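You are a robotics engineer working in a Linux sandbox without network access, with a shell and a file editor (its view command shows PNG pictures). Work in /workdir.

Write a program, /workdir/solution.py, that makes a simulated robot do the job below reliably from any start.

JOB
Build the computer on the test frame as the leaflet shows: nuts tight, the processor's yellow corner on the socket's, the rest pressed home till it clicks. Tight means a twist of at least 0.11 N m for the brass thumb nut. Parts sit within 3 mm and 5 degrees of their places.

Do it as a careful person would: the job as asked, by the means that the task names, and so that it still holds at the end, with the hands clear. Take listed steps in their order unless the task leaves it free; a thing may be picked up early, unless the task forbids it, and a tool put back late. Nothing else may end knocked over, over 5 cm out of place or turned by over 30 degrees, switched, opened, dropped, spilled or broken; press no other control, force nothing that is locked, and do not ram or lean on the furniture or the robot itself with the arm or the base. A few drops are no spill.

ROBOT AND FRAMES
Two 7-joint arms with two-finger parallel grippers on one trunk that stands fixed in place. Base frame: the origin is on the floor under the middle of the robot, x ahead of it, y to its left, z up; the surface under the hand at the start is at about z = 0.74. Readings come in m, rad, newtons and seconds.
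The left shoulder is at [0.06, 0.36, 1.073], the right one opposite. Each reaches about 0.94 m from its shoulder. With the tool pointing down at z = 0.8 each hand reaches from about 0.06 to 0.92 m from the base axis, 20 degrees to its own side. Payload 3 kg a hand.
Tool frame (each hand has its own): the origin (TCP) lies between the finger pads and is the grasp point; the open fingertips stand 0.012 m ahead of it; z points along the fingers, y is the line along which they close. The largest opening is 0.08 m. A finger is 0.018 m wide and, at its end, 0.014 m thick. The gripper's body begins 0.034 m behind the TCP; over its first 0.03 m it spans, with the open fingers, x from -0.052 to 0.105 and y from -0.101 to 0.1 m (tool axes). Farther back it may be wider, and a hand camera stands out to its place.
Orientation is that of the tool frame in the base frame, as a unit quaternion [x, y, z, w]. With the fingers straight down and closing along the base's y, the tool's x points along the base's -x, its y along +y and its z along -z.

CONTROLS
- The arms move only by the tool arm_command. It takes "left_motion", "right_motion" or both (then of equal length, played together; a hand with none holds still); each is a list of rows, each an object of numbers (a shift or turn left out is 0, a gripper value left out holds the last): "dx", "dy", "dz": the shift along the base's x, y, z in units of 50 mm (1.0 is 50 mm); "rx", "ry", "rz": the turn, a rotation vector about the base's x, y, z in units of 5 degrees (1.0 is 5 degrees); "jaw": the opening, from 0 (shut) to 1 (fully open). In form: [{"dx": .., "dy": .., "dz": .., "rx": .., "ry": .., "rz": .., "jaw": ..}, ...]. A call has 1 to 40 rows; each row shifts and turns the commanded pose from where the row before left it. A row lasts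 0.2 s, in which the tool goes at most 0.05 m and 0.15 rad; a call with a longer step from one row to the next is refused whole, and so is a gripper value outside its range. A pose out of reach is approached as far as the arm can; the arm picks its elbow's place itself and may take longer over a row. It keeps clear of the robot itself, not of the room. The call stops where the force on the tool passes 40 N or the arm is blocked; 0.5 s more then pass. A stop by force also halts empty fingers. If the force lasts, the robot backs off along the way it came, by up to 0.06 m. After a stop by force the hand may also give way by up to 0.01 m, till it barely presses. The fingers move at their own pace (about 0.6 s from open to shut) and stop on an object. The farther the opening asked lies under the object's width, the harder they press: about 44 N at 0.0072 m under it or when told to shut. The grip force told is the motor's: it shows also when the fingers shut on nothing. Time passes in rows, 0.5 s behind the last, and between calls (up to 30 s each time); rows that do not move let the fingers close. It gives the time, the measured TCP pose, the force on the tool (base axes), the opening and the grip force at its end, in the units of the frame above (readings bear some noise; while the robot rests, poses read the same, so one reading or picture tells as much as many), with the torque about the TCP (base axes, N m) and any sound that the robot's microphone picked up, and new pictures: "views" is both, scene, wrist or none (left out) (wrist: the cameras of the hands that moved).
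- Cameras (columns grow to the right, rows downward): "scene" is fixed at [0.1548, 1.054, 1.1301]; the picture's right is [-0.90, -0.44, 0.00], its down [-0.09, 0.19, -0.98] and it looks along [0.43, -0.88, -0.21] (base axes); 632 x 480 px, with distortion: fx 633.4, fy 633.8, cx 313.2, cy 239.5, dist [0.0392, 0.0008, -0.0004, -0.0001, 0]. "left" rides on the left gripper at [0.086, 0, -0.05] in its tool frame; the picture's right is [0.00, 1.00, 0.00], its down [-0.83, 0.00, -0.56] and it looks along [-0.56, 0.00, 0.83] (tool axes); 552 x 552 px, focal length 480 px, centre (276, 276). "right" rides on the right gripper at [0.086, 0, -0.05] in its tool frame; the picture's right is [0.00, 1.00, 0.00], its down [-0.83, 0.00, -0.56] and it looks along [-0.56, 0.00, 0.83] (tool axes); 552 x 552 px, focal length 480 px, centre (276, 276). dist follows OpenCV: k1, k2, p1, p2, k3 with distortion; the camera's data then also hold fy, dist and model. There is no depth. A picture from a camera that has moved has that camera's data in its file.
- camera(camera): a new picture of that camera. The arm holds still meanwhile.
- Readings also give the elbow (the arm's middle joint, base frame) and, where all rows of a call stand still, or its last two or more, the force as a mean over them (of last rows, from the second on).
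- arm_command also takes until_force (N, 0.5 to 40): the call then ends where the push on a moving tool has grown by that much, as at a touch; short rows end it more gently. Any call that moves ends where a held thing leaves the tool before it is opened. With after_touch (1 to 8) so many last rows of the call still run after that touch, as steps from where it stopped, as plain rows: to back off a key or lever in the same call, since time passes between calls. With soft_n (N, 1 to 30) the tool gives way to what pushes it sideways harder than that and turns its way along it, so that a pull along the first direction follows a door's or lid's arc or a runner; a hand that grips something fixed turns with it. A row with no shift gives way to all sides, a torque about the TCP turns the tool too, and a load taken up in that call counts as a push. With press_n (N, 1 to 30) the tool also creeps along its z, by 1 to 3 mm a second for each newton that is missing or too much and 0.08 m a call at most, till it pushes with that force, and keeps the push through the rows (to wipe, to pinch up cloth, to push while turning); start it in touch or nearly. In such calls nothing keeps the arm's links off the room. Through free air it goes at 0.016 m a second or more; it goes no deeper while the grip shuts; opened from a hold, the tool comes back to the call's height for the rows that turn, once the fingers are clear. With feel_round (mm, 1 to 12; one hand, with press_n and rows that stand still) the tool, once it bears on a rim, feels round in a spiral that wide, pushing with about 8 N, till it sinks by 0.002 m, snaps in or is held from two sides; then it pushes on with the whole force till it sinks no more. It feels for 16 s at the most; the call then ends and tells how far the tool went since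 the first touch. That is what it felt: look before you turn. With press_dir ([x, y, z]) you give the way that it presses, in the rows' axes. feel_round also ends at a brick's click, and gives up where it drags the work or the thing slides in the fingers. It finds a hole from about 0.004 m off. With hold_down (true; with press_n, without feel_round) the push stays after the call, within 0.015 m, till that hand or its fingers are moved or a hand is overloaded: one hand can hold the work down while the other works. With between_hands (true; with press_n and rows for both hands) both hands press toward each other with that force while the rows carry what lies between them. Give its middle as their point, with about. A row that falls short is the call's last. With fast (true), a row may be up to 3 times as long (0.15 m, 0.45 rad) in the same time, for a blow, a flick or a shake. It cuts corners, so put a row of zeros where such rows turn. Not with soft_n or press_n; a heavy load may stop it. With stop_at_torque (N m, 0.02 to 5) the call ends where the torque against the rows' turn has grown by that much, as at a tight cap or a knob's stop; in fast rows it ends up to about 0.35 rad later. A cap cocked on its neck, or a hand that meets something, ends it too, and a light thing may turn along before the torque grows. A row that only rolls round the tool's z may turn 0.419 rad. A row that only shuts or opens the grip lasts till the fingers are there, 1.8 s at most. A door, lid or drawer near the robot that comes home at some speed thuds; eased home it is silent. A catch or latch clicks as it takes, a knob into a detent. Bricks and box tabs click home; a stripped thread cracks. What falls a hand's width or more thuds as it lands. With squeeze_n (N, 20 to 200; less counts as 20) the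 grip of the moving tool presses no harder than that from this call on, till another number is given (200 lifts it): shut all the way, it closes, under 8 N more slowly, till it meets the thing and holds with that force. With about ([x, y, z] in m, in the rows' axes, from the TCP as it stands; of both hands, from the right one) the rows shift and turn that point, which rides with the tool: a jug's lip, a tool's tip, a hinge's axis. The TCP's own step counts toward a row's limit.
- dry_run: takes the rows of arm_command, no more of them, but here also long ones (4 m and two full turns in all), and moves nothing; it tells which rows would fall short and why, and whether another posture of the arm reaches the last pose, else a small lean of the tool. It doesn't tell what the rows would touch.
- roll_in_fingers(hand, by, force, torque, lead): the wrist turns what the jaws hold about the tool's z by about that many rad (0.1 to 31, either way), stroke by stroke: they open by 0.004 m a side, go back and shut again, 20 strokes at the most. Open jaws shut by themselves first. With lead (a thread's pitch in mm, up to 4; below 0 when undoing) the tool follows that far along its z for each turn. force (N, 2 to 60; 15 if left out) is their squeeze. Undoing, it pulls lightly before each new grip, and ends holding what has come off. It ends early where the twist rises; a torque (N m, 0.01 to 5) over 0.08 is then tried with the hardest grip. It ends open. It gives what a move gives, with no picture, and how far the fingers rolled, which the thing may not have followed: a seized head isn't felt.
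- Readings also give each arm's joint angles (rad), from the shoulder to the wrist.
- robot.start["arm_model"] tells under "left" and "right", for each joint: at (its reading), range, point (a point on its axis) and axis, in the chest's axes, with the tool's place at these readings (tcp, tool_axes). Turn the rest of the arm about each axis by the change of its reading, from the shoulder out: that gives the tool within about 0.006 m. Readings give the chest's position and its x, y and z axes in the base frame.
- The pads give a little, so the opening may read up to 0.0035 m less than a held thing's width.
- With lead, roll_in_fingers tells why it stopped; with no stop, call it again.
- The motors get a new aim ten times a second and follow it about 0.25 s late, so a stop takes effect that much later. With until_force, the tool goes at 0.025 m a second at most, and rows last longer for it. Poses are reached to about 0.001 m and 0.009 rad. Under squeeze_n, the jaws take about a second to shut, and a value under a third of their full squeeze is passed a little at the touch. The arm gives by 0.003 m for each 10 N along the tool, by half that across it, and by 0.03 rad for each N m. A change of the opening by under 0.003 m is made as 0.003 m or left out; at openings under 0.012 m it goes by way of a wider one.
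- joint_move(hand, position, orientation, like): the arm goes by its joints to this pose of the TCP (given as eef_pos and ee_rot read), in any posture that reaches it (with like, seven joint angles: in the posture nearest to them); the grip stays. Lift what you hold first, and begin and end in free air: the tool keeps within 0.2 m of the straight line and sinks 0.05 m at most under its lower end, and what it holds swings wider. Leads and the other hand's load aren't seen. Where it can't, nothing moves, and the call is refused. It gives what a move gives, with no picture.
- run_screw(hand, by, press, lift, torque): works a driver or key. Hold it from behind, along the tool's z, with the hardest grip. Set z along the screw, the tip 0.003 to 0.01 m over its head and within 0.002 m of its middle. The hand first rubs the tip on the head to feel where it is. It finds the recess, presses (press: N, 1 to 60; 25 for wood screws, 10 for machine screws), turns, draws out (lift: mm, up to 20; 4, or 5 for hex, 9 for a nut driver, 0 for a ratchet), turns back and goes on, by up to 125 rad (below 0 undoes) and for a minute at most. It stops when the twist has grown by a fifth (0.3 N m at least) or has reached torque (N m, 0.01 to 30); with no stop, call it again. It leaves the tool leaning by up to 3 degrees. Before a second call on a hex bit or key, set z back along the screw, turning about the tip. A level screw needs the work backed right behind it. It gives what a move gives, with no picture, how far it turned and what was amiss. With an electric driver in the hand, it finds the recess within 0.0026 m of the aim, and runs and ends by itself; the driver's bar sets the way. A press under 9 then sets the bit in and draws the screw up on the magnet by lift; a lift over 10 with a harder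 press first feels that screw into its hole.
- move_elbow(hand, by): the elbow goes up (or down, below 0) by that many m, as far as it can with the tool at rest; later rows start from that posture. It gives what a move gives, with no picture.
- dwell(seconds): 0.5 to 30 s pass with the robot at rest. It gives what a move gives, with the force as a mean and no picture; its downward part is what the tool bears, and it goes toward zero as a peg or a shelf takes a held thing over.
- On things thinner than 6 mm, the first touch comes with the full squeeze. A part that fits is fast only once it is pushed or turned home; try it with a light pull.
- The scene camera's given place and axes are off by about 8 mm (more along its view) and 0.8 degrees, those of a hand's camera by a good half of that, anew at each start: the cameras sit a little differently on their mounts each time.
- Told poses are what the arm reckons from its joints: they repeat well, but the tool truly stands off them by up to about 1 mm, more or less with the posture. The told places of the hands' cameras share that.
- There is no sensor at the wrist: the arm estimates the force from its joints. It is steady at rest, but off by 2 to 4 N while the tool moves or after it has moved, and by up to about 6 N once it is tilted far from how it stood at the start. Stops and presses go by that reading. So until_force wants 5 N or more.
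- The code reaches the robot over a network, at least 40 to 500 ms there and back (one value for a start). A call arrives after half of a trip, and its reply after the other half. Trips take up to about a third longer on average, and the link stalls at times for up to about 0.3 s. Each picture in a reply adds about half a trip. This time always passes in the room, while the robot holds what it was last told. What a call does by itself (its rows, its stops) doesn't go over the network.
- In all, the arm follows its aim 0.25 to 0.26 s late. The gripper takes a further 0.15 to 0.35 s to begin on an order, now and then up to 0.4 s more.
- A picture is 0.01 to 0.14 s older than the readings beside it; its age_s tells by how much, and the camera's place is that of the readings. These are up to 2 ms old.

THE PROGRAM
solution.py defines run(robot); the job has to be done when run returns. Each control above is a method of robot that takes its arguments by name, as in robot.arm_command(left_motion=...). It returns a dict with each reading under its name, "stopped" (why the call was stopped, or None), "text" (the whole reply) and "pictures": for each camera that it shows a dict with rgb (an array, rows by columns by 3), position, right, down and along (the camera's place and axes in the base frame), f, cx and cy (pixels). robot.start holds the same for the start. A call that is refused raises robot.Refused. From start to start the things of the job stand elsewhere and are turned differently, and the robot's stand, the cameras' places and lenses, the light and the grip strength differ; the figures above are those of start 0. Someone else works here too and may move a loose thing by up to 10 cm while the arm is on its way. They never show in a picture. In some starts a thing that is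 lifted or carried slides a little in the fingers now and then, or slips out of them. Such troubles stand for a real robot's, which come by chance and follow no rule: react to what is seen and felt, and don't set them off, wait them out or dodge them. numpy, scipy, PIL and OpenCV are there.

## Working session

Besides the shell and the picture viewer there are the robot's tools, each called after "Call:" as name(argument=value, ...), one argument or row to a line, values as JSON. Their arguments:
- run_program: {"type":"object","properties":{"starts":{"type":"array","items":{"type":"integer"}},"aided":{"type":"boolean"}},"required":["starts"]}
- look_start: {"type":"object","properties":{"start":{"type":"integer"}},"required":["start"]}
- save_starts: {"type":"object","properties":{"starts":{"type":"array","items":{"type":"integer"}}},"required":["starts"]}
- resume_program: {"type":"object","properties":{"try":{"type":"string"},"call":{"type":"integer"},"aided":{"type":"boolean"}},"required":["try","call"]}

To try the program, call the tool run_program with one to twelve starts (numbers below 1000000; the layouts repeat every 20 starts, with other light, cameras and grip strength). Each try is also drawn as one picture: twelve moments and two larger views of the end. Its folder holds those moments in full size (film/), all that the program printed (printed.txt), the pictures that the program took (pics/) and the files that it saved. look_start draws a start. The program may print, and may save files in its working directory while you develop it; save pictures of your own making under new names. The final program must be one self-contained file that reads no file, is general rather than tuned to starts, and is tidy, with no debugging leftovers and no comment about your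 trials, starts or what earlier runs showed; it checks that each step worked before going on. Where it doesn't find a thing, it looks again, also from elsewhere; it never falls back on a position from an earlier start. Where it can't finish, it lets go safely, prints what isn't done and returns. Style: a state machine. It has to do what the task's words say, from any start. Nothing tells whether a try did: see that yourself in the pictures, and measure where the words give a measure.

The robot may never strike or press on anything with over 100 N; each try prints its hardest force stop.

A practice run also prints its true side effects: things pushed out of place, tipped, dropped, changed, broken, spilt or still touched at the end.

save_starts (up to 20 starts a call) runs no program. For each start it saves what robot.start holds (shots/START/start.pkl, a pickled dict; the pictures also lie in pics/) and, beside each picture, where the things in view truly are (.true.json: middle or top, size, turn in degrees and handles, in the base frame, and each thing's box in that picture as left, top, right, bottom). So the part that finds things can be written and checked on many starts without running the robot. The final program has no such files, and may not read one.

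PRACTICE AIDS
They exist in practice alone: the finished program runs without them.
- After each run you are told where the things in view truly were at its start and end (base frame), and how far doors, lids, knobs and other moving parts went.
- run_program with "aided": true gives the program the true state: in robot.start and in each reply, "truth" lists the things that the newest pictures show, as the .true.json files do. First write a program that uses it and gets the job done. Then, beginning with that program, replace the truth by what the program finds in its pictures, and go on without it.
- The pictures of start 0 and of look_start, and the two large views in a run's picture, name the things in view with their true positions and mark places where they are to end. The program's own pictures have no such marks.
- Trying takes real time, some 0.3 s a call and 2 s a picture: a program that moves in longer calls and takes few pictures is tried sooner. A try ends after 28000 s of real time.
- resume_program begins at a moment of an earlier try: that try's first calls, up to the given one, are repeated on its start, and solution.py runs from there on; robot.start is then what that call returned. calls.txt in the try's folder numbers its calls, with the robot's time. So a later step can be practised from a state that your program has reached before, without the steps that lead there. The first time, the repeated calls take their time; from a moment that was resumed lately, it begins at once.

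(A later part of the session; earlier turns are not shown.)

View /workdir/tmp/a.png

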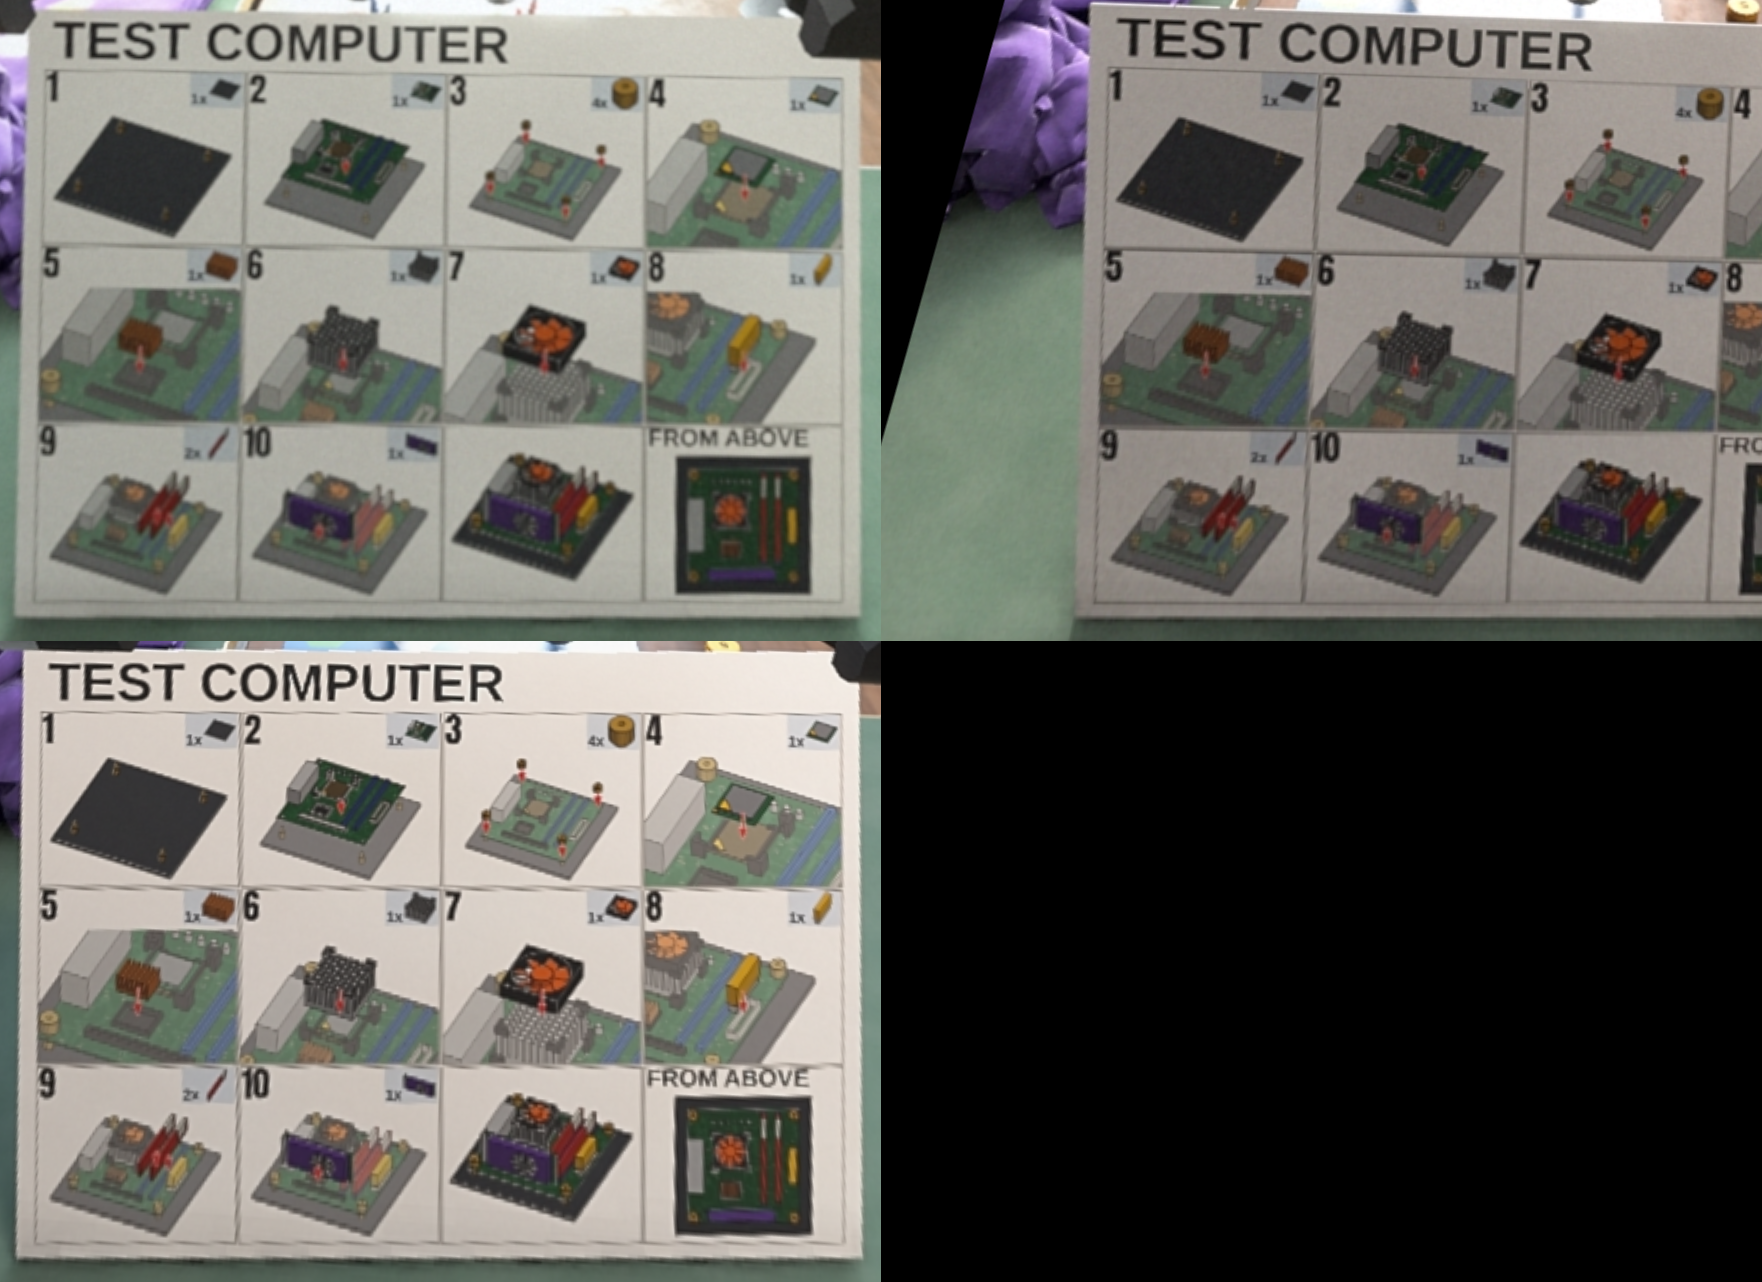

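```bash
cd /workdir && ls && wc -l src/*.py && cat src/10_geometry.py src/20_shapes.py
```

```text
__pycache__
ba0.py
data.py
dev.py
devlib.py
ed.py
ex.py
fb.py
fc.py
fc2.py
fd.py
fg.py
fitdims.py
fp.py
fp2.py
fp3.py
ft.py
last.sh
lg.sh
live.py
old
ortho.py
pics
runs
shots
solution.py
src
start0
t1.py
td.py
tmp
tools.py
truth.py
  218 src/10_geometry.py
  153 src/20_shapes.py
   98 src/25_parts.py
  254 src/30_vision.py
  104 src/35_detect.py
  132 src/40_motion.py
  174 src/50_bench.py
  467 src/60_job.py
 1600 total
"""Builds the computer on the test frame, step by step as its leaflet shows."""

import re
from collections import namedtuple
from copy import copy
from dataclasses import dataclass, replace
from enum import Enum, IntEnum, auto
from functools import cached_property, lru_cache
from itertools import product

import cv2
import numpy as np
from scipy.optimize import least_squares
from scipy.spatial.transform import Rotation

MM = 0.001
UP = np.array([0.0, 0.0, 1.0])
DOWN = np.diag([-1.0, 1.0, -1.0])


class Trouble(Exception):
    """A step did not work out as expected."""


# ---------------------------------------------------------------- geometry

def pose(position=(0, 0, 0), rotation=np.eye(3)):
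    matrix = np.eye(4)
    matrix[:3, :3] = rotation
    matrix[:3, 3] = position
    return matrix


def turn(axis, degrees):
    return Rotation.from_euler(axis, degrees, degrees=True).as_matrix()


def spin(vector):
    return Rotation.from_rotvec(vector).as_matrix()


def facing(yaw, lean=0.0):
    """Fingers down, the camera looking along yaw; with lean it looks more steeply down."""
    return turn("z", yaw) @ turn("y", lean) @ DOWN


def offset(x=0.0, y=0.0, z=0.0, yaw=0.0):
    """A pose given in millimetres and degrees."""
    return pose(np.array([x, y, z]) * MM, turn("z", yaw))


def inverse(matrix):
    return pose(-matrix[:3, :3].T @ matrix[:3, 3], matrix[:3, :3].T)


def apply(matrix, points):
    return points @ matrix[:3, :3].T + matrix[:3, 3]


def nudged(matrix, twist):
    """The pose shifted and turned about its own origin, along the outer axes."""
    return pose(matrix[:3, 3] + twist[:3], spin(twist[3:]) @ matrix[:3, :3])


def difference(goal, start):
    """The twist that nudges start into goal."""
    rotation = Rotation.from_matrix(goal[:3, :3] @ start[:3, :3].T)
    return np.r_[goal[:3, 3] - start[:3, 3], rotation.as_rotvec()]


def shifted(matrix, shift):
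    return pose(matrix[:3, 3] + shift, matrix[:3, :3])


def raised(matrix, height):
    return shifted(matrix, UP * height)


def apart(one, other):
    """The level distance between two poses."""
    return np.linalg.norm(one[:2, 3] - other[:2, 3])


def tilt(matrix):
    return np.degrees(np.arccos(np.clip(matrix[2, 2], -1, 1)))


def heading(vector):
    return np.degrees(np.arctan2(vector[1], vector[0]))


def levelled(matrix):
    return pose(matrix[:3, 3], turn("z", heading(matrix[:3, 0])))


def tool_yaw(tool):
    """How far a tool pose is turned about the vertical, whatever its lean."""
    _, _, z, w = Rotation.from_matrix(tool[:3, :3] @ DOWN).as_quat()
    return wrap(2 * np.degrees(np.arctan2(z, w)))


def wrap(degrees, period=360.0):
    return (degrees + period / 2) % period - period / 2


def spread(*values):
    """Three lengths in millimetres and three angles in degrees as a twist."""
    return np.r_[np.array(values[:3]) * MM, np.radians(values[3:])]


# ---------------------------------------------------------------- shapes (mm)

def box(x, y, size_x, size_y, low, high):
    return np.array([[x - size_x / 2, y - size_y / 2, low], [x + size_x / 2, y + size_y / 2, high]], float)


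def loop(*corners):
    return [(corners[i - 1], corners[i]) for i in range(len(corners))]


def rim(solid, level=1):
    """The upper (or lower) four edges of a box."""
    (x0, y0, _), (x1, y1, _) = solid
    z = solid[level][2]
    return loop((x0, y0, z), (x1, y0, z), (x1, y1, z), (x0, y1, z))


def wire(solid):
    top, bottom = rim(solid), rim(solid, 0)
    return top + bottom + [(a[0], b[0]) for a, b in zip(top, bottom)]


def rectangle(x, y, size_x, size_y, z):
    return rim(box(x, y, size_x, size_y, z, z))


def circle(x, y, radius, z, count=16):
    """Short tangents all round a level circle."""
    lines = []
    for angle in np.arange(count) * 2 * np.pi / count:
        c, s = np.cos(angle), np.sin(angle)
        middle, half = np.array([x + radius * c, y + radius * s, z]), np.array([-s, c, 0]) * 0.1
        lines.append((middle - half, middle + half))
    return lines


def dots(*patches):
    """Points spread over flat boxes."""
    return np.array([low + (high - low) * share for low, high in patches
                     for share in product(*[(0, 0.5, 1) if size else (0,) for size in high - low])])


class Colour(IntEnum):
    GREY, RED, ORANGE, YELLOW, METAL, BEIGE, GREEN, BLUE, PURPLE = range(9)


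class Shape:
    """What a thing is like: solid boxes, points on its edges, and points of known colour."""

    def __init__(self, solids, lines=(), step=2.5, **paint):
        self.solids = np.array(solids, float).reshape(-1, 2, 3) * MM
        self.paint = {Colour[name.upper()]: points * MM for name, points in paint.items()}
        points, tangents = [], []
        for start, end in np.array(lines, float):
            length = np.linalg.norm(end - start)
            count = max(1, int(length / step + 0.01))
            points += [start + (end - start) * (i + 0.5) / count for i in range(count)]
            tangents += [(end - start) / length] * count
        self.points, self.tangents = np.array(points) * MM, np.array(tangents)


class Body:
    """A shape at a pose."""

    def __init__(self, shape, place):
        self.shape, self.pose = shape, place
        self.support = self.weakest = 0.0

    @property
    def points(self):
        return apply(self.pose, self.shape.points)

    @property
    def middle(self):
        return self.points.mean(0)

    @property
    def radius(self):
        return np.sqrt(self.shape.points.var(0).sum())


def box_corners(solids):
    return np.array([[solids[:, i, 0], solids[:, j, 1], solids[:, k, 2]] for i, j, k in product((0, 1), repeat=3)]).transpose(2, 0, 1)


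def gaps(solids, place, body, sweep=np.zeros(3)):
    """How far each box of the body stays from the solids while these move on from place by sweep."""
    between = inverse(place) @ body.pose
    theirs = between[:3, :3].T
    axes = np.r_[np.eye(3), theirs, np.cross(np.eye(3)[:, None], theirs).reshape(-1, 3)]
    lengths = np.linalg.norm(axes, axis=1)
    axes = (axes[lengths > 0.01] / lengths[lengths > 0.01, None]).T
    way = sweep @ place[:3, :3] @ axes / 2
    middles = (solids.mean(1) @ axes + way)[:, None] - apply(between, body.shape.solids.mean(1)) @ axes
    halves = (np.ptp(solids, axis=1) @ np.abs(axes))[:, None] + np.ptp(body.shape.solids, axis=1) @ np.abs(theirs @ axes)
    return (np.abs(middles) - halves / 2 - np.abs(way)).max(2).min(0)


def hidden(points, eye, solids, margin=-0.15 * MM):
    """Which points have one of the boxes between them and the eye (all in one frame)."""
    if not len(solids):
        return np.zeros(len(points), bool)
    ray = eye - points
    scale = 1 / np.where(np.abs(ray) < 1e-9, 1e-9, ray)
    a = (solids[:, None, 0] - margin - points) * scale
    b = (solids[:, None, 1] + margin - points) * scale
    enter, leave = np.minimum(a, b).max(2), np.maximum(a, b).min(2)
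    return ((enter < leave) & (leave > 0) & (enter < 1)).any(0)


CORNERS = [(-1, -1), (-1, 1), (1, 1), (1, -1)]
STUD_PITCH = 77.0
STUD_TOP = 36.0
BOARD_SEAT = 25.6
FLOOR = 4.0
THREAD_LEAD = 0.7


def corner_clips(x, y, reach, length, low, high):
    """Four L-shaped clips round a square: their walls and outer upper edges."""
    solids, lines = [], []
    for a, b in CORNERS:
        tip = (x + a * reach, y + b * reach, high)
        lines += [(tip, (tip[0] - a * length, tip[1], high)), (tip, (tip[0], tip[1] - b * length, high))]
        solids += [box(tip[0] - a * length / 2, tip[1] - b, length, 2, low, high),
                   box(tip[0] - a, tip[1] - b * length / 2, 2, length, low, high)]
    return solids, lines


def hand_shape(opening):
    """The gripper with its camera and wrist, in the tool's frame."""
    solids = [box(0, 0, 44, 202, -45, -34), box(0, 0, 62, 202, -110, -45), box(-40, 0, 24, 30, -110, -44),
              box(50, 0, 40, 30, -105, -55), box(86, 0, 38, 44, -80, -34), box(0, 0, 120, 120, -300, -110)]
    for side in (-1, 1):
        for thickness, low, high in ((14.6, -7, 12), (18.7, -13, -7), (22.8, -19, -13), (26.3, -34, -19)):
            solids.append(box(0, side * (opening / MM + thickness) / 2, 18 if high > 0 else 21, thickness, low, high))
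    return Shape(solids)


def tray_shape(colour, fittings):
    solids, lines = [box(0, 0, 260, 283, 0, FLOOR), *fittings], []
    for side in (-1, 1):
        solids += [box(side * 127.5, 0, 5, 283, 0, 11), box(0, side * 139, 260, 5, 0, 11)]
        lines += [((side * 130, -128, 11), (side * 130, 128, 11)), ((-116, side * 141.5, 11), (116, side * 141.5, 11))]
    return Shape(solids, lines, 6, **{colour: dots(*[box(x, 0, 0, 220, 4, 4) for x in (-115, 115)], box(0, 0, 160, 250, 4, 4))})


def parts_tray_shape():
    holders = [box(10, -90.5, 24, 24, 4, 12.5), box(10, -5, 13.9, 54.8, 4, 13), box(45, 101, 80, 11.5, 4, 17.6),
               box(-55, -54.5, 7.1, 139, 4, 10.5), box(-95, -54.5, 7.1, 139, 4, 10.5), box(43.3, 110, 92, 7, 4, 10.5)]
    return tray_shape("beige", holders)


def board_tray_shape():
    return tray_shape("grey", [box(0, y, 140, 8, 4, 12.5) for y in (26, -81)])


def leaflet_shape():
    sheet = box(0, 0, 420, 297, -3, 0)
    grid = [((x, -140, 0), (x, 127, 0)) for x in (-100, 0, 100)] + [((-200, y, 0), (200, y, 0)) for y in (-50, 38.5)]
    return Shape([sheet], rim(sheet) + grid, 8, grey=dots(*[box(x, 0, 0, 240, 0, 0) for x in (-204, 204)], box(0, -143, 300, 0, 0, 0)))


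def frame_shape():
    plate, face = box(0, 0, 210.2, 210.2, 4.7, 10.5), box(0, 0, 208.2, 208.2, 0, 11.7)
    solids, lines = [plate, face], rim(face) + rim(plate, 0)
    for a, b in CORNERS:
        x, y = a * STUD_PITCH, b * STUD_PITCH
        solids += [box(x, y, 6.2, 6.2, 11.7, 24), box(x, y, 3.6, 3.6, 24, STUD_TOP)]
        lines += circle(x, y, 4.45, 24, 12)
    return Shape(solids, lines, 5, grey=dots(box(0, 0, 190, 190, 11.7, 11.7), box(0, 0, 80, 80, 11.7, 11.7)))


def board_shape():
    plate, ports = box(0, 0, 170.4, 170.4, -1.6, 0), box(-73.3, 0, 24, 80, 0, 31.5)
    slots = [box(31, 12, 7.1, 138.6, 0, 6.8), box(53, 12, 7.1, 138.6, 0, 6.8), box(-4, -66, 92, 6.9, 0, 6.4)]
    power, chipset = box(75, 0, 13.9, 54.8, 0, 10), box(-20, -36, 32, 26.2, 0, 4.4)
    solids, lines = corner_clips(-20, 22, 30.5, 11, 0, 14.6)
    solids += [plate, ports, power, chipset, box(-20, 22, 43.3, 43.3, 0, 3.0), box(-18.5, 66, 59, 4, 0, 7.7)] + slots
    solids += [box(x, 12 + side * 68, 7.1, 3.5, 0, 11) for x in (31, 53) for side in (-1, 1)]
    for solid in [plate, ports, power, chipset] + slots:
        lines += rim(solid)
    lines += rectangle(75, 0, 9.4, 50.4, 10) + rectangle(-20, -36, 29.1, 23.1, 4.4)
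    lines += rectangle(-20, 22, 43.3, 43.3, 5.4)[::2] + rectangle(-20, 22, 37.9, 37.9, 3.7)[::2]
    lines += loop((-39, 2.9, 3.7), (-26.1, 2.9, 3.7), (-39, 15.8, 3.7))
    for a, b in CORNERS:
        lines += circle(a * STUD_PITCH, b * STUD_PITCH, 2.25, 0, 12)
    for k in range(6):
        lines += circle(-46 + 11 * k, 66, 2.9, 7.7, 8)
    return Shape(solids, lines, green=dots(box(0, 0, 130, 156, 0, 0), box(13, 0, 0, 90, 0, 0), box(75, 0, 0, 110, 0, 0)),
                 blue=dots(*[box(x, 12, 0, 100, 6.8, 6.8) for x in (28.7, 33.3, 50.7, 55.3)]), grey=dots(box(-73.3, 0, 14, 60, 31.5, 31.5)))


def nut_shape():
    solids = [box(0, 0, *size, 5, 15.9) for size in ((11.2, 11.2), (14.6, 6), (6, 14.6))] + [box(0, 0, 6.2, 6.2, 0, 5)]
    rings = [(2.0, 16, 16), (7.5, 16, 16), (8.2, 15.2, 8), (8.1, 5, 16), (4.5, 0.2, 12)]
    return Shape(solids, [line for ring in rings for line in circle(0, 0, *ring)],
                 metal=dots(box(0, 0, 8, 8, 16, 16), *[box(x, 0, 0, 5, 7, 14) for x in (-7.8, 7.8)]))


def processor_shape():
    plate, lid = box(0, 0, 37.4, 37.4, 0, 1.6), box(0, 0, 29.6, 29.6, 1.6, 4.2)
    marks = [((-14, -3, 4.2), (-3, -14, 4.2)), ((-18, -13, 1.6), (-13, -18, 1.6))]
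    return Shape([plate, lid], rim(plate) + rim(lid) + marks, 1.5, grey=dots(box(3, 3, 14, 14, 4.2, 4.2)),
                 green=dots(box(16.8, 0, 0, 28, 1.6, 1.6), box(0, 16.8, 28, 0, 1.6, 1.6)), yellow=dots(box(-11.5, -11.5, 3, 3, 4.2, 4.2)))


def cooler_shape():
    block = box(0, 0, 27.9, 22, 0, 15.8)
    lines = wire(block)[4:]
    for k in range(-3, 4):
        lines += rectangle(4.32 * k, 0, 2.2, 22, 15.8)
    return Shape([block], lines, 2, metal=dots(box(0, 0, 17.3, 14, 15.8, 15.8)))


def sink_shape():
    block = box(0, 0, 51.8, 51.8, 0, 29.7)
    solids, lines = corner_clips(0, 0, 27.7, 11, 28, 35.4)
    for i in range(-4, 5):
        for j in range(-4, 5):
            if abs(i) + abs(j) < 7 and (i + j) % 2 == 0:
                lines += rectangle(6.25 * i, 6.25 * j, 4.3, 4.3, 29.7)
    return Shape(solids + [block], lines + wire(block)[4:], grey=dots(box(0, 0, 37.5, 37.5, 29.7, 29.7)))


def fan_shape():
    block = box(0, 0, 50, 50, 0, 15)
    return Shape([block * [1, 1, 0.9]], wire(block) + circle(0, 0, 23.3, 15, 40) + circle(0, 0, 9, 14.4, 20), 2,
                 orange=dots(box(0, 0, 9, 9, 14.4, 14.4)), grey=dots(box(0, 0, 43, 43, 15, 15))[[0, 2, 6, 8]])


def power_shape():
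    case, plug = box(0, 0, 11.4, 51.5, 9.6, 33.7), box(0, 0, 8.8, 49.7, 0, 9.6)
    return Shape([case, plug], wire(case) + wire(plug)[4:], 2,
                 yellow=dots(box(0, 0, 5, 40, 33.7, 33.7), *[box(x, 0, 0, 40, 15, 29) for x in (-5.7, 5.7)]))


def memory_shape():
    stick = box(0, 0, 5.6, 132.2, 6, 32.7)
    lines = rim(stick) + wire(stick)[8:]
    for side in (-2.8, 2.8):
        lines += loop((side, 30.2, 32.7), (side, 30.2, 13.4), (side, 60.3, 13.4), (side, 60.3, 32.7))[1:]
    return Shape([stick], lines + rectangle(0, 45.25, 5.6, 30.1, 32.7)[1::2], 1.8,
                 red=dots(box(0, -20, 1, 80, 32.7, 32.7), *[box(x, -20, 0, 80, 16, 28) for x in (-2.8, 2.8)]),
                 grey=dots(box(0, 45, 1, 20, 32.7, 32.7), *[box(x, 45, 0, 20, 18, 28) for x in (-2.8, 2.8)]))


def card_shape():
    plate, shroud = box(0, 6.1, 118, 3.9, 7.3, 66.7), box(0, -1.85, 100.6, 12, 14.2, 64)
    bracket, contacts = box(-59.5, -0.2, 1.2, 17, 12.3, 72.2), box(-1.6, 6.1, 82, 1.6, 0.5, 7.3)
    fan = [((ax, -7.85, az), (bx, -7.85, bz)) for (ax, az, _), (bx, bz, _) in circle(11, 39, 20.2, 0, 32)]
    return Shape([plate, shroud, bracket, contacts], wire(plate) + wire(shroud) + wire(bracket) + fan,
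                 purple=dots(box(0, -2.5, 80, 4, 64, 64), box(-30, -7.85, 25, 0, 22, 56)), green=dots(box(0, 8.05, 90, 0, 20, 58)))


def joined(shape, other, place):
    """The shape with another's boxes added, square to it, at place."""
    corners = apply(place, box_corners(other.solids))
    both = copy(shape)
    both.solids = np.r_[shape.solids, np.stack([corners.min(1), corners.max(1)], 1)]
    return both
```

```bash
cd /workdir && cat src/25_parts.py
```

```text
# ---------------------------------------------------------------- the things of the job

class State(Enum):
    SURVEY = auto()
    CHOOSE = auto()
    FIND = auto()
    PICK = auto()
    HAND_OVER = auto()
    SET_ASIDE = auto()
    INSERT = auto()
    SCREW = auto()
    INSPECT = auto()
    PUSH = auto()
    RECOVER = auto()
    FINISH = auto()
    END = auto()


Hold = namedtuple("Hold", "pose width cost")


def from_above(spots, widths, leans=(0,)):
    """Holds down onto the upright part: the TCP's spots, the best first, and the width for each yaw of the hand."""
    return [Hold(pose(np.array(spot) * MM, facing(yaw + flip, lean)), width * MM, 0.03 * rank + abs(lean) / 150)
            for (rank, spot), (yaw, width), flip, lean in product(enumerate(spots), widths.items(), (0, 180), leans)]


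def from_side(spots, widths, leans=(0,)):
    """The same for the part lying on either of its x faces, in the axes that it then has."""
    return [hold._replace(pose=pose(rotation=turn("z", flip) @ turn("y", -90)) @ hold.pose)
            for hold in from_above(spots, widths, leans) for flip in (0, 180)]


def resting(shape, rotation=np.eye(3), support=FLOOR):
    """The pose over the table of a shape that lies, so turned, on a support of that height."""
    lowest = (box_corners(shape.solids) @ rotation[2]).min()
    return pose(UP * (support * MM - lowest), rotation)


@dataclass(eq=False)
class Kind:
    """A sort of thing. Lengths are in millimetres."""
    name: str
    shape: Shape
    support: float = FLOOR          # height over the table at which it usually stands
    poses: tuple = (np.eye(3),)     # the ways in which it can lie
    turns: int = 1                  # how often it looks the same in a full turn
    holds: tuple = ()
    seats: tuple = ()               # its places on the frame or the board
    rim: float = 0.0                # height over its seat at which it meets its socket
    fixing: State = State.CHOOSE    # what makes it fast
    top: tuple = (0, 0, 0)          # where to push it home

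    @property
    def rests(self):
        return [resting(self.shape, rotation, self.support) for rotation in self.poses]


class Thing(Body):
    def __init__(self, kind, place):
        super().__init__(kind.shape, place)
        self.kind, self.score = kind, 0.0


UPRIGHT, ON_SIDE = np.eye(3), turn("y", 90)
NUT_HOLD = 20.5 * MM
FRAME = Kind("test frame", frame_shape(), support=0, turns=4)
BOARD_TRAY = Kind("mainboard tray", board_tray_shape(), support=0, turns=2)
PARTS_TRAY = Kind("component tray", parts_tray_shape(), support=0, turns=2)
LEAFLET = Kind("leaflet", leaflet_shape(), support=-1, poses=(turn("x", 63.2),))
BOARD = Kind("mainboard", board_shape(), support=12.7, rim=12, seats=[offset(z=BOARD_SEAT)],
             holds=from_above([(-73.3, 0, 29)], {90: 24}))
NUT = Kind("thumb nut", nut_shape(), turns=8, rim=10.4, fixing=State.SCREW,
           seats=[offset(a * STUD_PITCH, b * STUD_PITCH) for a, b in CORNERS],
           holds=from_above([(0, 0, NUT_HOLD / MM)], {0: 16, 45: 16, 90: 16, 135: 16}))
PROCESSOR = Kind("processor", processor_shape(), support=12.8, rim=2.3, seats=[offset(-20, 22, 3.15)],
                 holds=from_above([(0, 0, 12.4)], {0: 37.4}))
COOLER = Kind("chipset cooler", cooler_shape(), turns=2, rim=2.3, fixing=State.PUSH, top=(0, 0, 15.8),
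              seats=[offset(-20, -36, 2.1)], holds=from_above([(0, 0, 19)], {0: 22, 90: 27.9}, (0, 15, -15)))
SINK = Kind("heat sink", sink_shape(), turns=4, rim=5.9, fixing=State.PUSH, top=(0, 0, 29.7),
            seats=[offset(-20, 22, 8.7)], holds=from_above([(0, 0, 26)], {0: 54.6, 90: 54.6}))
FAN = Kind("fan", fan_shape(), turns=4, rim=5.7, fixing=State.PUSH, top=(0, 0, 15),
           seats=[offset(-20, 22, 38.4)], holds=from_above([(0, 0, 16), (0, 0, 20)], {0: 50, 90: 50}, (0, 15, -15)))
POWER = Kind("power module", power_shape(), poses=(UPRIGHT, ON_SIDE), turns=2, rim=9.5, fixing=State.PUSH,
             top=(0, 0, 33.7), seats=[offset(75, 0, 0.5)],
             holds=from_above([(0, 0, 33)], {90: 11.4})
             + from_side([(17, 0, 8.3), (22, 0, 8.3), (13, 0, 8.3), (17, 0, 11), (22, 0, 11), (13, 0, 11)], {0: 51.5})
             + from_side([(16.85, y, z) for z in (8.3, 11) for y in (0, 12, -12)], {90: 33.7}))
MEMORY = Kind("memory module", memory_shape(), support=4.5, rim=5.8, fixing=State.PUSH, top=(0, 0, 32.7),
              seats=[offset(31, 12, 1), offset(53, 12, 1)],
              holds=from_above([(0, y, z) for y in (0, 15, -15, 27, -30) for z in (31, 36)], {90: 5.6}))
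CARD = Kind("graphics card", card_shape(), rim=5.8, fixing=State.PUSH, top=(-1.6, 6.1, 66.7),
            seats=[offset(-2.7, -72.2, 0.6)], holds=from_above([(x, 0.1, 60) for x in (0, 15, -15)], {0: 15.9}))
TRAYS = (BOARD_TRAY, PARTS_TRAY)
FURNITURE = (FRAME, *TRAYS, LEAFLET)
PARTS = (BOARD, NUT, PROCESSOR, COOLER, SINK, FAN, POWER, MEMORY, CARD)
```

```bash
cd /workdir && cat src/30_vision.py src/35_detect.py
```

```text
# ---------------------------------------------------------------- vision

MOUNT_SPREAD = spread(3, 3, 3, 0.4, 0.4, 0.4)
POSTURE_SPREAD = spread(0.3, 0.3, 0.3, 0.04, 0.04, 0.04)
RESTING = spread(30, 30, 0.5, 0.3, 0.3, 30)
STANDING = spread(30, 30, 1, 0.1, 0.1, 30)
UNTILTED = spread(30, 30, 30, 0.2, 0.2, 30)
FREE = spread(30, 30, 30, 30, 30, 30)
CLAMPED = spread(0.4, 0.3, 3, 0.3, 3, 0.5)
RECOGNISED = 0.3
LIKELY, SURE = 0.2, 0.36
FACING_ROBOT = -90.0
SLANTS = 8
HUES = {Colour.RED: (0, 17, 0.35), Colour.ORANGE: (23, 14, 0.4), Colour.YELLOW: (53, 14, 0.35), Colour.METAL: (42, 24, 0.2),
        Colour.BEIGE: (38, 14, 0.18), Colour.GREEN: (132, 42, 0.15), Colour.BLUE: (215, 25, 0.25), Colour.PURPLE: (270, 30, 0.2)}


def finger_boxes(opening):
    half = opening / 2 / MM
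    boxes = []
    for side in (-1, 1):
        boxes += [box(0, side * (half + 7), 19, 15, -10, 13), box(0, side * (half + 14), 23, 27, -40, -6)]
    return np.array(boxes) * MM


def sample(image, pixels):
    flat = pixels.reshape(-1, pixels.shape[-2], 2).astype(np.float32)
    values = cv2.remap(image, flat, None, cv2.INTER_LINEAR, borderMode=cv2.BORDER_CONSTANT)
    return values.reshape(pixels.shape[:-1] + image.shape[2:])


class Mount:
    """A hand's camera: its lens, how it is told to sit on the tool, and how far that is off."""

    def __init__(self, picture, tool):
        axes = np.array([picture["right"], picture["down"], picture["along"]]).T
        self.told = inverse(tool) @ pose(picture["position"], Rotation.from_matrix(axes).as_matrix())
        self.error = np.eye(4)
        self.focal, self.centre = picture["f"], np.array([picture["cx"], picture["cy"]]) - 0.5
        self.size = np.array(np.shape(picture["rgb"])[1::-1])


class Sight:
    """What a hand's camera can see from a tool pose."""

    def __init__(self, tool, mount, opening, load=None):
        self.tool, self.told = tool, tool @ mount.told
        self.mount, self.fingers, self.load = mount, finger_boxes(opening), load

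    @property
    def eye(self):
        return self.told @ self.mount.error

    def pixels(self, local):
        return local[..., :2] / np.maximum(local[..., 2:], 0.01) * self.mount.focal + self.mount.centre

    def project(self, points):
        return self.pixels(apply(inverse(self.eye), points))

    def sees(self, points, bodies=()):
        """Which of these points are in the picture, and not behind the fingers, their load or the bodies."""
        pixels, eye = self.project(points), self.eye[:3, 3]
        seen = ((pixels > 4) & (pixels < self.mount.size - 5)).all(-1)
        for solids, place in [(self.fingers, self.tool)] + [(b.shape.solids, b.pose) for b in (self.load, *bodies) if b]:
            back = inverse(place)
            seen[seen] = ~hidden(apply(back, points[seen]), apply(back, eye), solids)
        return seen


class View(Sight):
    """One picture of a hand's camera, with its gradients."""

    def __init__(self, picture, tool, mount, opening):
        super().__init__(tool, mount, opening)
        self.rgb = np.asarray(picture["rgb"])
        self.smooth = smooth = cv2.GaussianBlur(self.rgb.astype(np.float32), (0, 0), 0.8)
        light = cv2.GaussianBlur(smooth.mean(2), (0, 0), 4)[..., None] + 40
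        self.gx = cv2.Sobel(smooth, -1, 1, 0, scale=1 / 8) / light
        self.gy = cv2.Sobel(smooth, -1, 0, 1, scale=1 / 8) / light
        self.tensor = np.dstack([(a * b).sum(2) for a, b in ((self.gx, self.gx), (self.gx, self.gy), (self.gy, self.gy))])

    @cached_property
    def colours(self):
        """For each colour, how well each pixel has it."""
        hue, saturation, value = cv2.split(cv2.cvtColor(self.smooth / 255, cv2.COLOR_RGB2HSV))
        tint, maps = saturation - 0.03 / (value + 0.01), {}
        for colour, (middle, half, least) in HUES.items():
            maps[colour] = np.clip((half - np.abs(wrap(hue - middle))) / 6 + 0.5, 0, 1) * np.clip((saturation - least) / 0.1 + 0.5, 0, 1)
        maps[Colour.METAL] = np.maximum(maps[Colour.METAL], value > 0.9)
        maps[Colour.GREY] = np.clip(3 - tint / 0.08 - 1.4 * maps[Colour.GREEN], 0, 1)
        return maps

    @cached_property
    def slants(self):
        """For each compass direction, how well each pixel shows an edge that runs so on a level surface."""
        xx, xy, yy = cv2.split(self.tensor)
        angle = np.arctan2(2 * xy, xx - yy) / 2
        pixels = (np.dstack(np.meshgrid(*map(np.arange, self.mount.size))) - self.mount.centre) / self.mount.focal
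        across = np.dstack([np.cos(angle), np.sin(angle)])
        normals = np.dstack([across, -(across * pixels).sum(2)]) @ self.eye[:2, :3].T
        compass = np.arctan2(normals[..., 1], normals[..., 0]).astype(np.float32)
        strength = np.hypot(2 * xy, xx - yy) / (xx + yy + 0.04 ** 2)
        return [strength * np.maximum(np.cos(2 * (compass - np.pi * k / SLANTS)), 0) ** 2 for k in range(SLANTS)]


def find_edges(view, eye, body, seen, reach):
    """For the body's seen edge points: how far off the picture's nearest strong edge lies."""
    world = apply(body.pose, body.shape.points[seen])
    local = apply(inverse(eye), world)
    at = view.pixels(local)
    along = view.pixels(local + body.shape.tangents[seen] @ body.pose[:3, :3].T @ eye[:3, :3] * 1e-4) - at
    along /= np.linalg.norm(along, axis=1, keepdims=True) + 1e-12
    normal = np.c_[-along[:, 1], along[:, 0]]
    steps = np.arange(-reach - 0.5, reach + 0.6, 0.5)
    across = 0
    for slide in (-1.5, 0, 1.5):
        spots = (at + slide * along)[:, None] + steps[:, None] * normal[:, None]
        across = across + sample(view.gx, spots) * normal[:, None, :1] + sample(view.gy, spots) * normal[:, None, 1:]
    strength = np.linalg.norm(across, axis=2) / 3
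    middle, before, after = strength[:, 1:-1], strength[:, :-2], strength[:, 2:]
    peaks = middle * (middle >= before) * (middle > after) * np.exp(-0.5 * (steps[1:-1] / reach) ** 2)
    best, rows = peaks.argmax(1), np.arange(len(at))
    m, b, a = middle[rows, best], before[rows, best], after[rows, best]
    shift = steps[1:-1][best] + 0.25 * np.clip((a - b) / np.maximum(2 * m - a - b, 1e-9), -1, 1)
    weight = (peaks[rows, best] > 0) * m ** 2 / (m ** 2 + 0.04 ** 2)
    pull = np.c_[normal, -(normal * local[:, :2]).sum(1) / local[:, 2]] * view.mount.focal / local[:, 2:]
    return world, local, pull, shift, weight


def adjust(bodies, views, spreads, others=(), axes=np.eye(3), reaches=(4, 3, 2, 1.5, 1.5), calibrate=False):
    """Moves the bodies, and with calibrate the camera's mount, till the edges lie on the pictures'."""
    mount, starts = views[0].mount, [body.pose for body in bodies]
    slack = np.zeros((len(views), 6))
    first_view = 6 + 6 * len(bodies)
    size = first_view + 6 * len(views)
    both = np.kron(np.eye(2), axes)
    prior = np.zeros((size, size))
    prior[:6, :6] = np.diag((MOUNT_SPREAD * (1 if calibrate else 1e-4)) ** -2)
    for i, sigma in enumerate(spreads):
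        prior[6 + 6 * i:12 + 6 * i, 6 + 6 * i:12 + 6 * i] = both @ np.diag(sigma ** -2) @ both.T
    prior[first_view:, first_view:] = np.diag(np.tile(POSTURE_SPREAD * (1 if len(views) > 1 else 1e-3), len(views)) ** -2)
    everything = list(bodies) + list(others)
    seen = [[view.sees(b.points, everything) for b in bodies] for view in views]
    for reach in reaches:
        state = np.r_[difference(mount.error, np.eye(4)) * calibrate,
                      np.ravel([difference(b.pose, s) for b, s in zip(bodies, starts)]), slack.ravel()]
        matrix, vector = prior.copy(), -prior @ state
        agreed, counted = np.zeros((2, len(bodies), len(views)))
        for v, view in enumerate(views):
            eye = view.eye @ nudged(np.eye(4), slack[v])
            for i, body in enumerate(bodies):
                if seen[v][i].sum() < 4:
                    continue
                world, local, pull, shift, weight = find_edges(view, eye, body, seen[v][i], reach)
                weight = weight / (1 + (shift / (0.45 * reach)) ** 2) ** 2
                outer = pull @ eye[:3, :3].T
                by_eye = -np.c_[pull, np.cross(local, pull)]
                jacobian = np.c_[by_eye, outer, np.cross(world - body.pose[:3, 3], outer), by_eye]
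                columns = np.r_[0:6, 6 + 6 * i:12 + 6 * i, first_view + 6 * v:first_view + 6 * v + 6]
                matrix[np.ix_(columns, columns)] += jacobian.T @ (jacobian * weight[:, None])
                vector[columns] += jacobian.T @ (weight * shift)
                agreed[i, v], counted[i, v] = weight.sum(), len(weight)
        step = np.linalg.solve(matrix, vector)
        if calibrate:
            mount.error = nudged(mount.error, step[:6])
        for i, body in enumerate(bodies):
            body.pose = nudged(body.pose, step[6 + 6 * i:12 + 6 * i])
            body.support = agreed[i].sum() / max(counted[i].sum(), 10)
            body.weakest = (agreed[i] / np.maximum(counted[i], 10)).min()
        slack += step[first_view:].reshape(-1, 6)
    return slack


def sliding(direction, millimetres):
    return [np.r_[direction / np.linalg.norm(direction) * millimetres * MM, 0, 0, 0]]


def turning(axis, degrees, lever=np.zeros(3)):
    return [np.r_[np.cross(axis, lever), axis] * np.radians(degrees)]


def level(millimetres, degrees):
    """The ways in which a thing can move on a level surface."""
    return sliding(np.eye(3)[0], millimetres) + sliding(np.eye(3)[1], millimetres) + turning(UP, degrees)


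def edge_scores(body, view, twists, others=(), limit=260):
    """How well the body's edges meet the picture's after each of the twists."""
    seen = np.flatnonzero(view.sees(body.points, [body, *others]))
    if len(seen) < 8:
        return np.zeros(len(twists))
    seen = seen[np.linspace(0, len(seen) - 1, min(limit, len(seen))).astype(int)]
    back = inverse(view.eye)
    arms = body.shape.points[seen] @ body.pose[:3, :3].T
    local = apply(back, arms + body.pose[:3, 3])
    along = view.pixels(local + body.shape.tangents[seen] @ (back @ body.pose)[:3, :3].T * 1e-4) - view.pixels(local)
    along = (along / (np.linalg.norm(along, axis=1, keepdims=True) + 1e-12)).astype(np.float32)
    scores = []
    for part in np.array_split(twists, len(twists) // 2000 + 1):
        moved = arms @ (back[:3, :3] @ spin(part[:, 3:])).transpose(0, 2, 1)
        spots = view.pixels(moved + apply(back, part[:, :3] + body.pose[:3, 3])[:, None])
        xx, xy, yy = np.moveaxis(sample(view.tensor, spots), -1, 0)
        across = xx * along[:, 1] ** 2 - 2 * xy * along[:, 0] * along[:, 1] + yy * along[:, 0] ** 2
        scores.append((across ** 2 / ((xx + yy + 0.04 ** 2) * (xx + yy) + 1e-12)).mean(1))
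    return np.concatenate(scores)


def search(body, views, ranges, sigma, others=(), axes=np.eye(3), tries=3):
    """Finds the body within the ranges (twists, either way) of where it is believed to be, and fits it there."""
    counts = []
    for twist in ranges:
        moved = apply(nudged(body.pose, twist), body.shape.points)
        shifts = [np.linalg.norm(view.project(moved) - view.project(body.points), axis=1) for view in views]
        counts.append(int(np.clip(np.median(shifts, axis=1).max() / 1.7 + 0.7, 0, 60)))
    ticks = np.stack(np.meshgrid(*[np.arange(-n, n + 1) for n in counts]), -1).reshape(-1, len(ranges))
    twists = ticks / np.maximum(counts, 1) @ np.array(ranges)
    scores = sum(edge_scores(body, view, twists, others) for view in views)
    fits = []
    for _ in range(tries):
        best = scores.argmax()
        fits.append(Body(body.shape, nudged(body.pose, twists[best])))
        adjust(fits[-1:], views, [sigma], others, axes, reaches=(3, 2, 1.5, 1.5))
        scores[np.linalg.norm(ticks - ticks[best], axis=1) < 2.5] = 0
    best = max(fits, key=lambda fit: fit.support)
    body.pose, body.support, body.weakest = best.pose, best.support, best.weakest
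    return body.support


def calibrate(body, views):
    """Works out how the camera sits on the hand from several pictures of a resting body."""
    mount, marks, seen = views[0].mount, body.shape.points[::7], []
    for view in views:
        fit, ray = Body(body.shape, body.pose), body.middle - view.eye[:3, 3]
        if np.linalg.norm(ray) > 0.19:
            search(fit, [view], level(14, 1.5) + sliding(ray, 14), FREE)
            adjust([fit], [view], [FREE])
        if fit.support > 0.42:
            visible = marks[view.sees(apply(fit.pose, marks))]
            seen.append((view, visible, view.project(apply(fit.pose, visible))))

    def misfit(values):
        error, place = nudged(np.eye(4), values[:6]), nudged(body.pose, values[6:])
        return np.concatenate([values[:6] / MOUNT_SPREAD] + [
            (view.pixels(apply(inverse(view.told @ error) @ place, points)) - pixels).ravel() / 3
            for view, points, pixels in seen])

    if len(seen) < 4:
        return False
    values = least_squares(misfit, np.zeros(12), x_scale=0.001, loss="soft_l1").x
    mount.error, body.pose = nudged(np.eye(4), values[:6]), nudged(body.pose, values[6:])
    adjust([body], views, [FREE], calibrate=True)
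    return body.support > 0.45


def follow(thing, view, others):
    """Fits a thing near where it is believed to be, keeping its height, and scores how well it shows there."""
    fit, ray = Body(thing.shape, thing.pose), thing.middle - view.eye[:3, 3]
    search(fit, [view], level(9, 3) + sliding(ray, 7), spread(30, 30, 10, 0.4, 0.4, 30), others)
    score = fit.support * paintwork(fit, view, others)
    if fit.support < RECOGNISED or score < LIKELY:
        thing.score = 0.0
    else:
        thing.score, ray = max(thing.score, score), fit.middle - view.eye[:3, 3]
        thing.pose = shifted(fit.pose, ray * (thing.pose[2, 3] - fit.pose[2, 3]) / ray[2])
    return thing.score


def paintwork(body, view, others):
    """How well the worst of the body's colours shows where it should."""
    shares = []
    for colour, points in body.shape.paint.items():
        points = apply(body.pose, points)
        points = points[view.sees(points, [body, *others])]
        if len(points) > 2:
            shares.append(sample(view.colours[colour], view.project(points)).mean())
    return min(1.0, 1.25 * min(shares, default=0.0))


def scan(shape, rest, span, view):
    """Scores each level place and yaw of a resting shape on a grid under the camera: scores, yaws, grid and cell."""
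    eye, size = view.eye[:3, 3], Body(shape, rest).radius
    rays = np.c_[(np.array(CORNERS + [(0, 0)]) * view.mount.size / 2) / view.mount.focal, np.ones(5)] @ view.eye[:3, :3].T
    ground = eye + rays * np.clip((rest[2, 3] - eye[2]) / np.minimum(rays[:, 2:], -0.1), 0, 0.9)
    pixel = np.linalg.norm(ground[-1] - eye) / view.mount.focal
    cell = max(1.5 * pixel, size / 28)
    margin = int(np.linalg.norm(shape.points, axis=1).max() / cell) + 2
    corner = ground[:, :2].min(0) - margin * cell
    columns, rows = (np.ptp(ground[:, :2], axis=0) / cell).astype(int)

    @lru_cache(None)
    def spread_out(channel):
        image = view.colours[channel - SLANTS] if channel >= SLANTS else view.slants[channel]
        width = int(cell / pixel / 2 + 0.7) * 2 + 1
        return cv2.dilate((image * 255).astype(np.uint8), np.ones((width, width), np.uint8))

    @lru_cache(None)
    def layer(channel, level):
        lens = np.array([[view.mount.focal, 0, view.mount.centre[0]], [0, view.mount.focal, view.mount.centre[1]], [0, 0, 1]])
        plane = np.c_[np.eye(3)[:, :2] * cell, np.r_[corner, level * cell] - eye]
        return cv2.warpPerspective(spread_out(channel), lens @ view.eye[:3, :3].T @ plane, (columns + 2 * margin, rows + 2 * margin),
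                                   flags=cv2.INTER_NEAREST | cv2.WARP_INVERSE_MAP, borderValue=70).astype(np.uint16)

    def average(channels, points):
        total = np.zeros((rows, columns), np.uint16)
        for channel, (x, y, z) in zip(channels, np.rint(points / cell).astype(int) + [margin, margin, 0]):
            total += layer(channel, z)[y:y + rows, x:x + columns]
        return total.astype(np.float32) / (255 * max(len(points), 1))

    few = np.random.default_rng(0).permutation(len(shape.points))[:120]
    painted = np.concatenate(list(shape.paint.values()))
    paints = np.concatenate([[SLANTS + colour] * len(points) for colour, points in shape.paint.items()])
    yaws = FACING_ROBOT + span * np.linspace(-0.5, 0.5, int(np.radians(span) * size / cell) + 1, endpoint=False)
    scores = []
    for yaw in yaws:
        place = pose(rotation=turn("z", yaw)) @ rest
        lookout = apply(inverse(place), eye - ground[-1] * [1, 1, 0])
        edges = few[~hidden(shape.points[few], lookout, shape.solids)][:60]
        normals = np.cross(shape.points[edges] - lookout, shape.tangents[edges]) @ place[:3, :3].T
        slants = np.rint(heading(normals.T) / 180 * SLANTS).astype(int) % SLANTS
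        shown = ~hidden(painted, lookout, shape.solids)
        scores.append(0.7 * average(slants, apply(place, shape.points[edges])) + 0.3 * average(paints[shown], apply(place, painted[shown])))
    return np.array(scores), yaws, corner + margin * cell, cell


def clash(thing, other):
    """Whether two things cannot both be where they seem to be."""
    if (thing.kind in TRAYS) != (other.kind in TRAYS) and (thing.kind in PARTS or other.kind in PARTS):
        return False
    return gaps(thing.shape.solids, thing.pose, other).min() < -2.5 * MM


def detect(kind, view, table, others):
    """All that looks like a thing of that kind in the picture."""
    found = []
    for rest in kind.rests:
        rest = raised(rest, table)
        span = 60 if kind is LEAFLET else 360 / kind.turns if rest[2, 2] > 0.9 else 360
        scores, yaws, corner, cell = scan(kind.shape, rest, span, view)
        for _ in range(4 + 2 * len(kind.seats)):
            k, row, column = np.unravel_index(scores.argmax(), scores.shape)
            if scores[k, row, column] < 0.5:
                break
            scores[np.arange(k - 4, k + 5) % len(yaws), max(row - 5, 0):row + 6, max(column - 5, 0):column + 6] = 0
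            thing = Thing(kind, pose([*corner + [column * cell, row * cell], 0], turn("z", yaws[k])) @ rest)
            if follow(thing, view, others) and view.sees(thing.points).mean() > 0.7:
                found.append(thing)
    return found


def likeliest(things, wanted, certain=()):
    """The certain things, and the best-scored others that can be there with them, no more of each kind than wanted."""
    kept = list(certain)
    for thing in sorted(things, key=lambda thing: -thing.score):
        if thing not in kept and sum(other.kind is thing.kind for other in kept) < wanted(thing.kind) and not any(clash(thing, other) for other in kept):
            kept.append(thing)
    return kept
```

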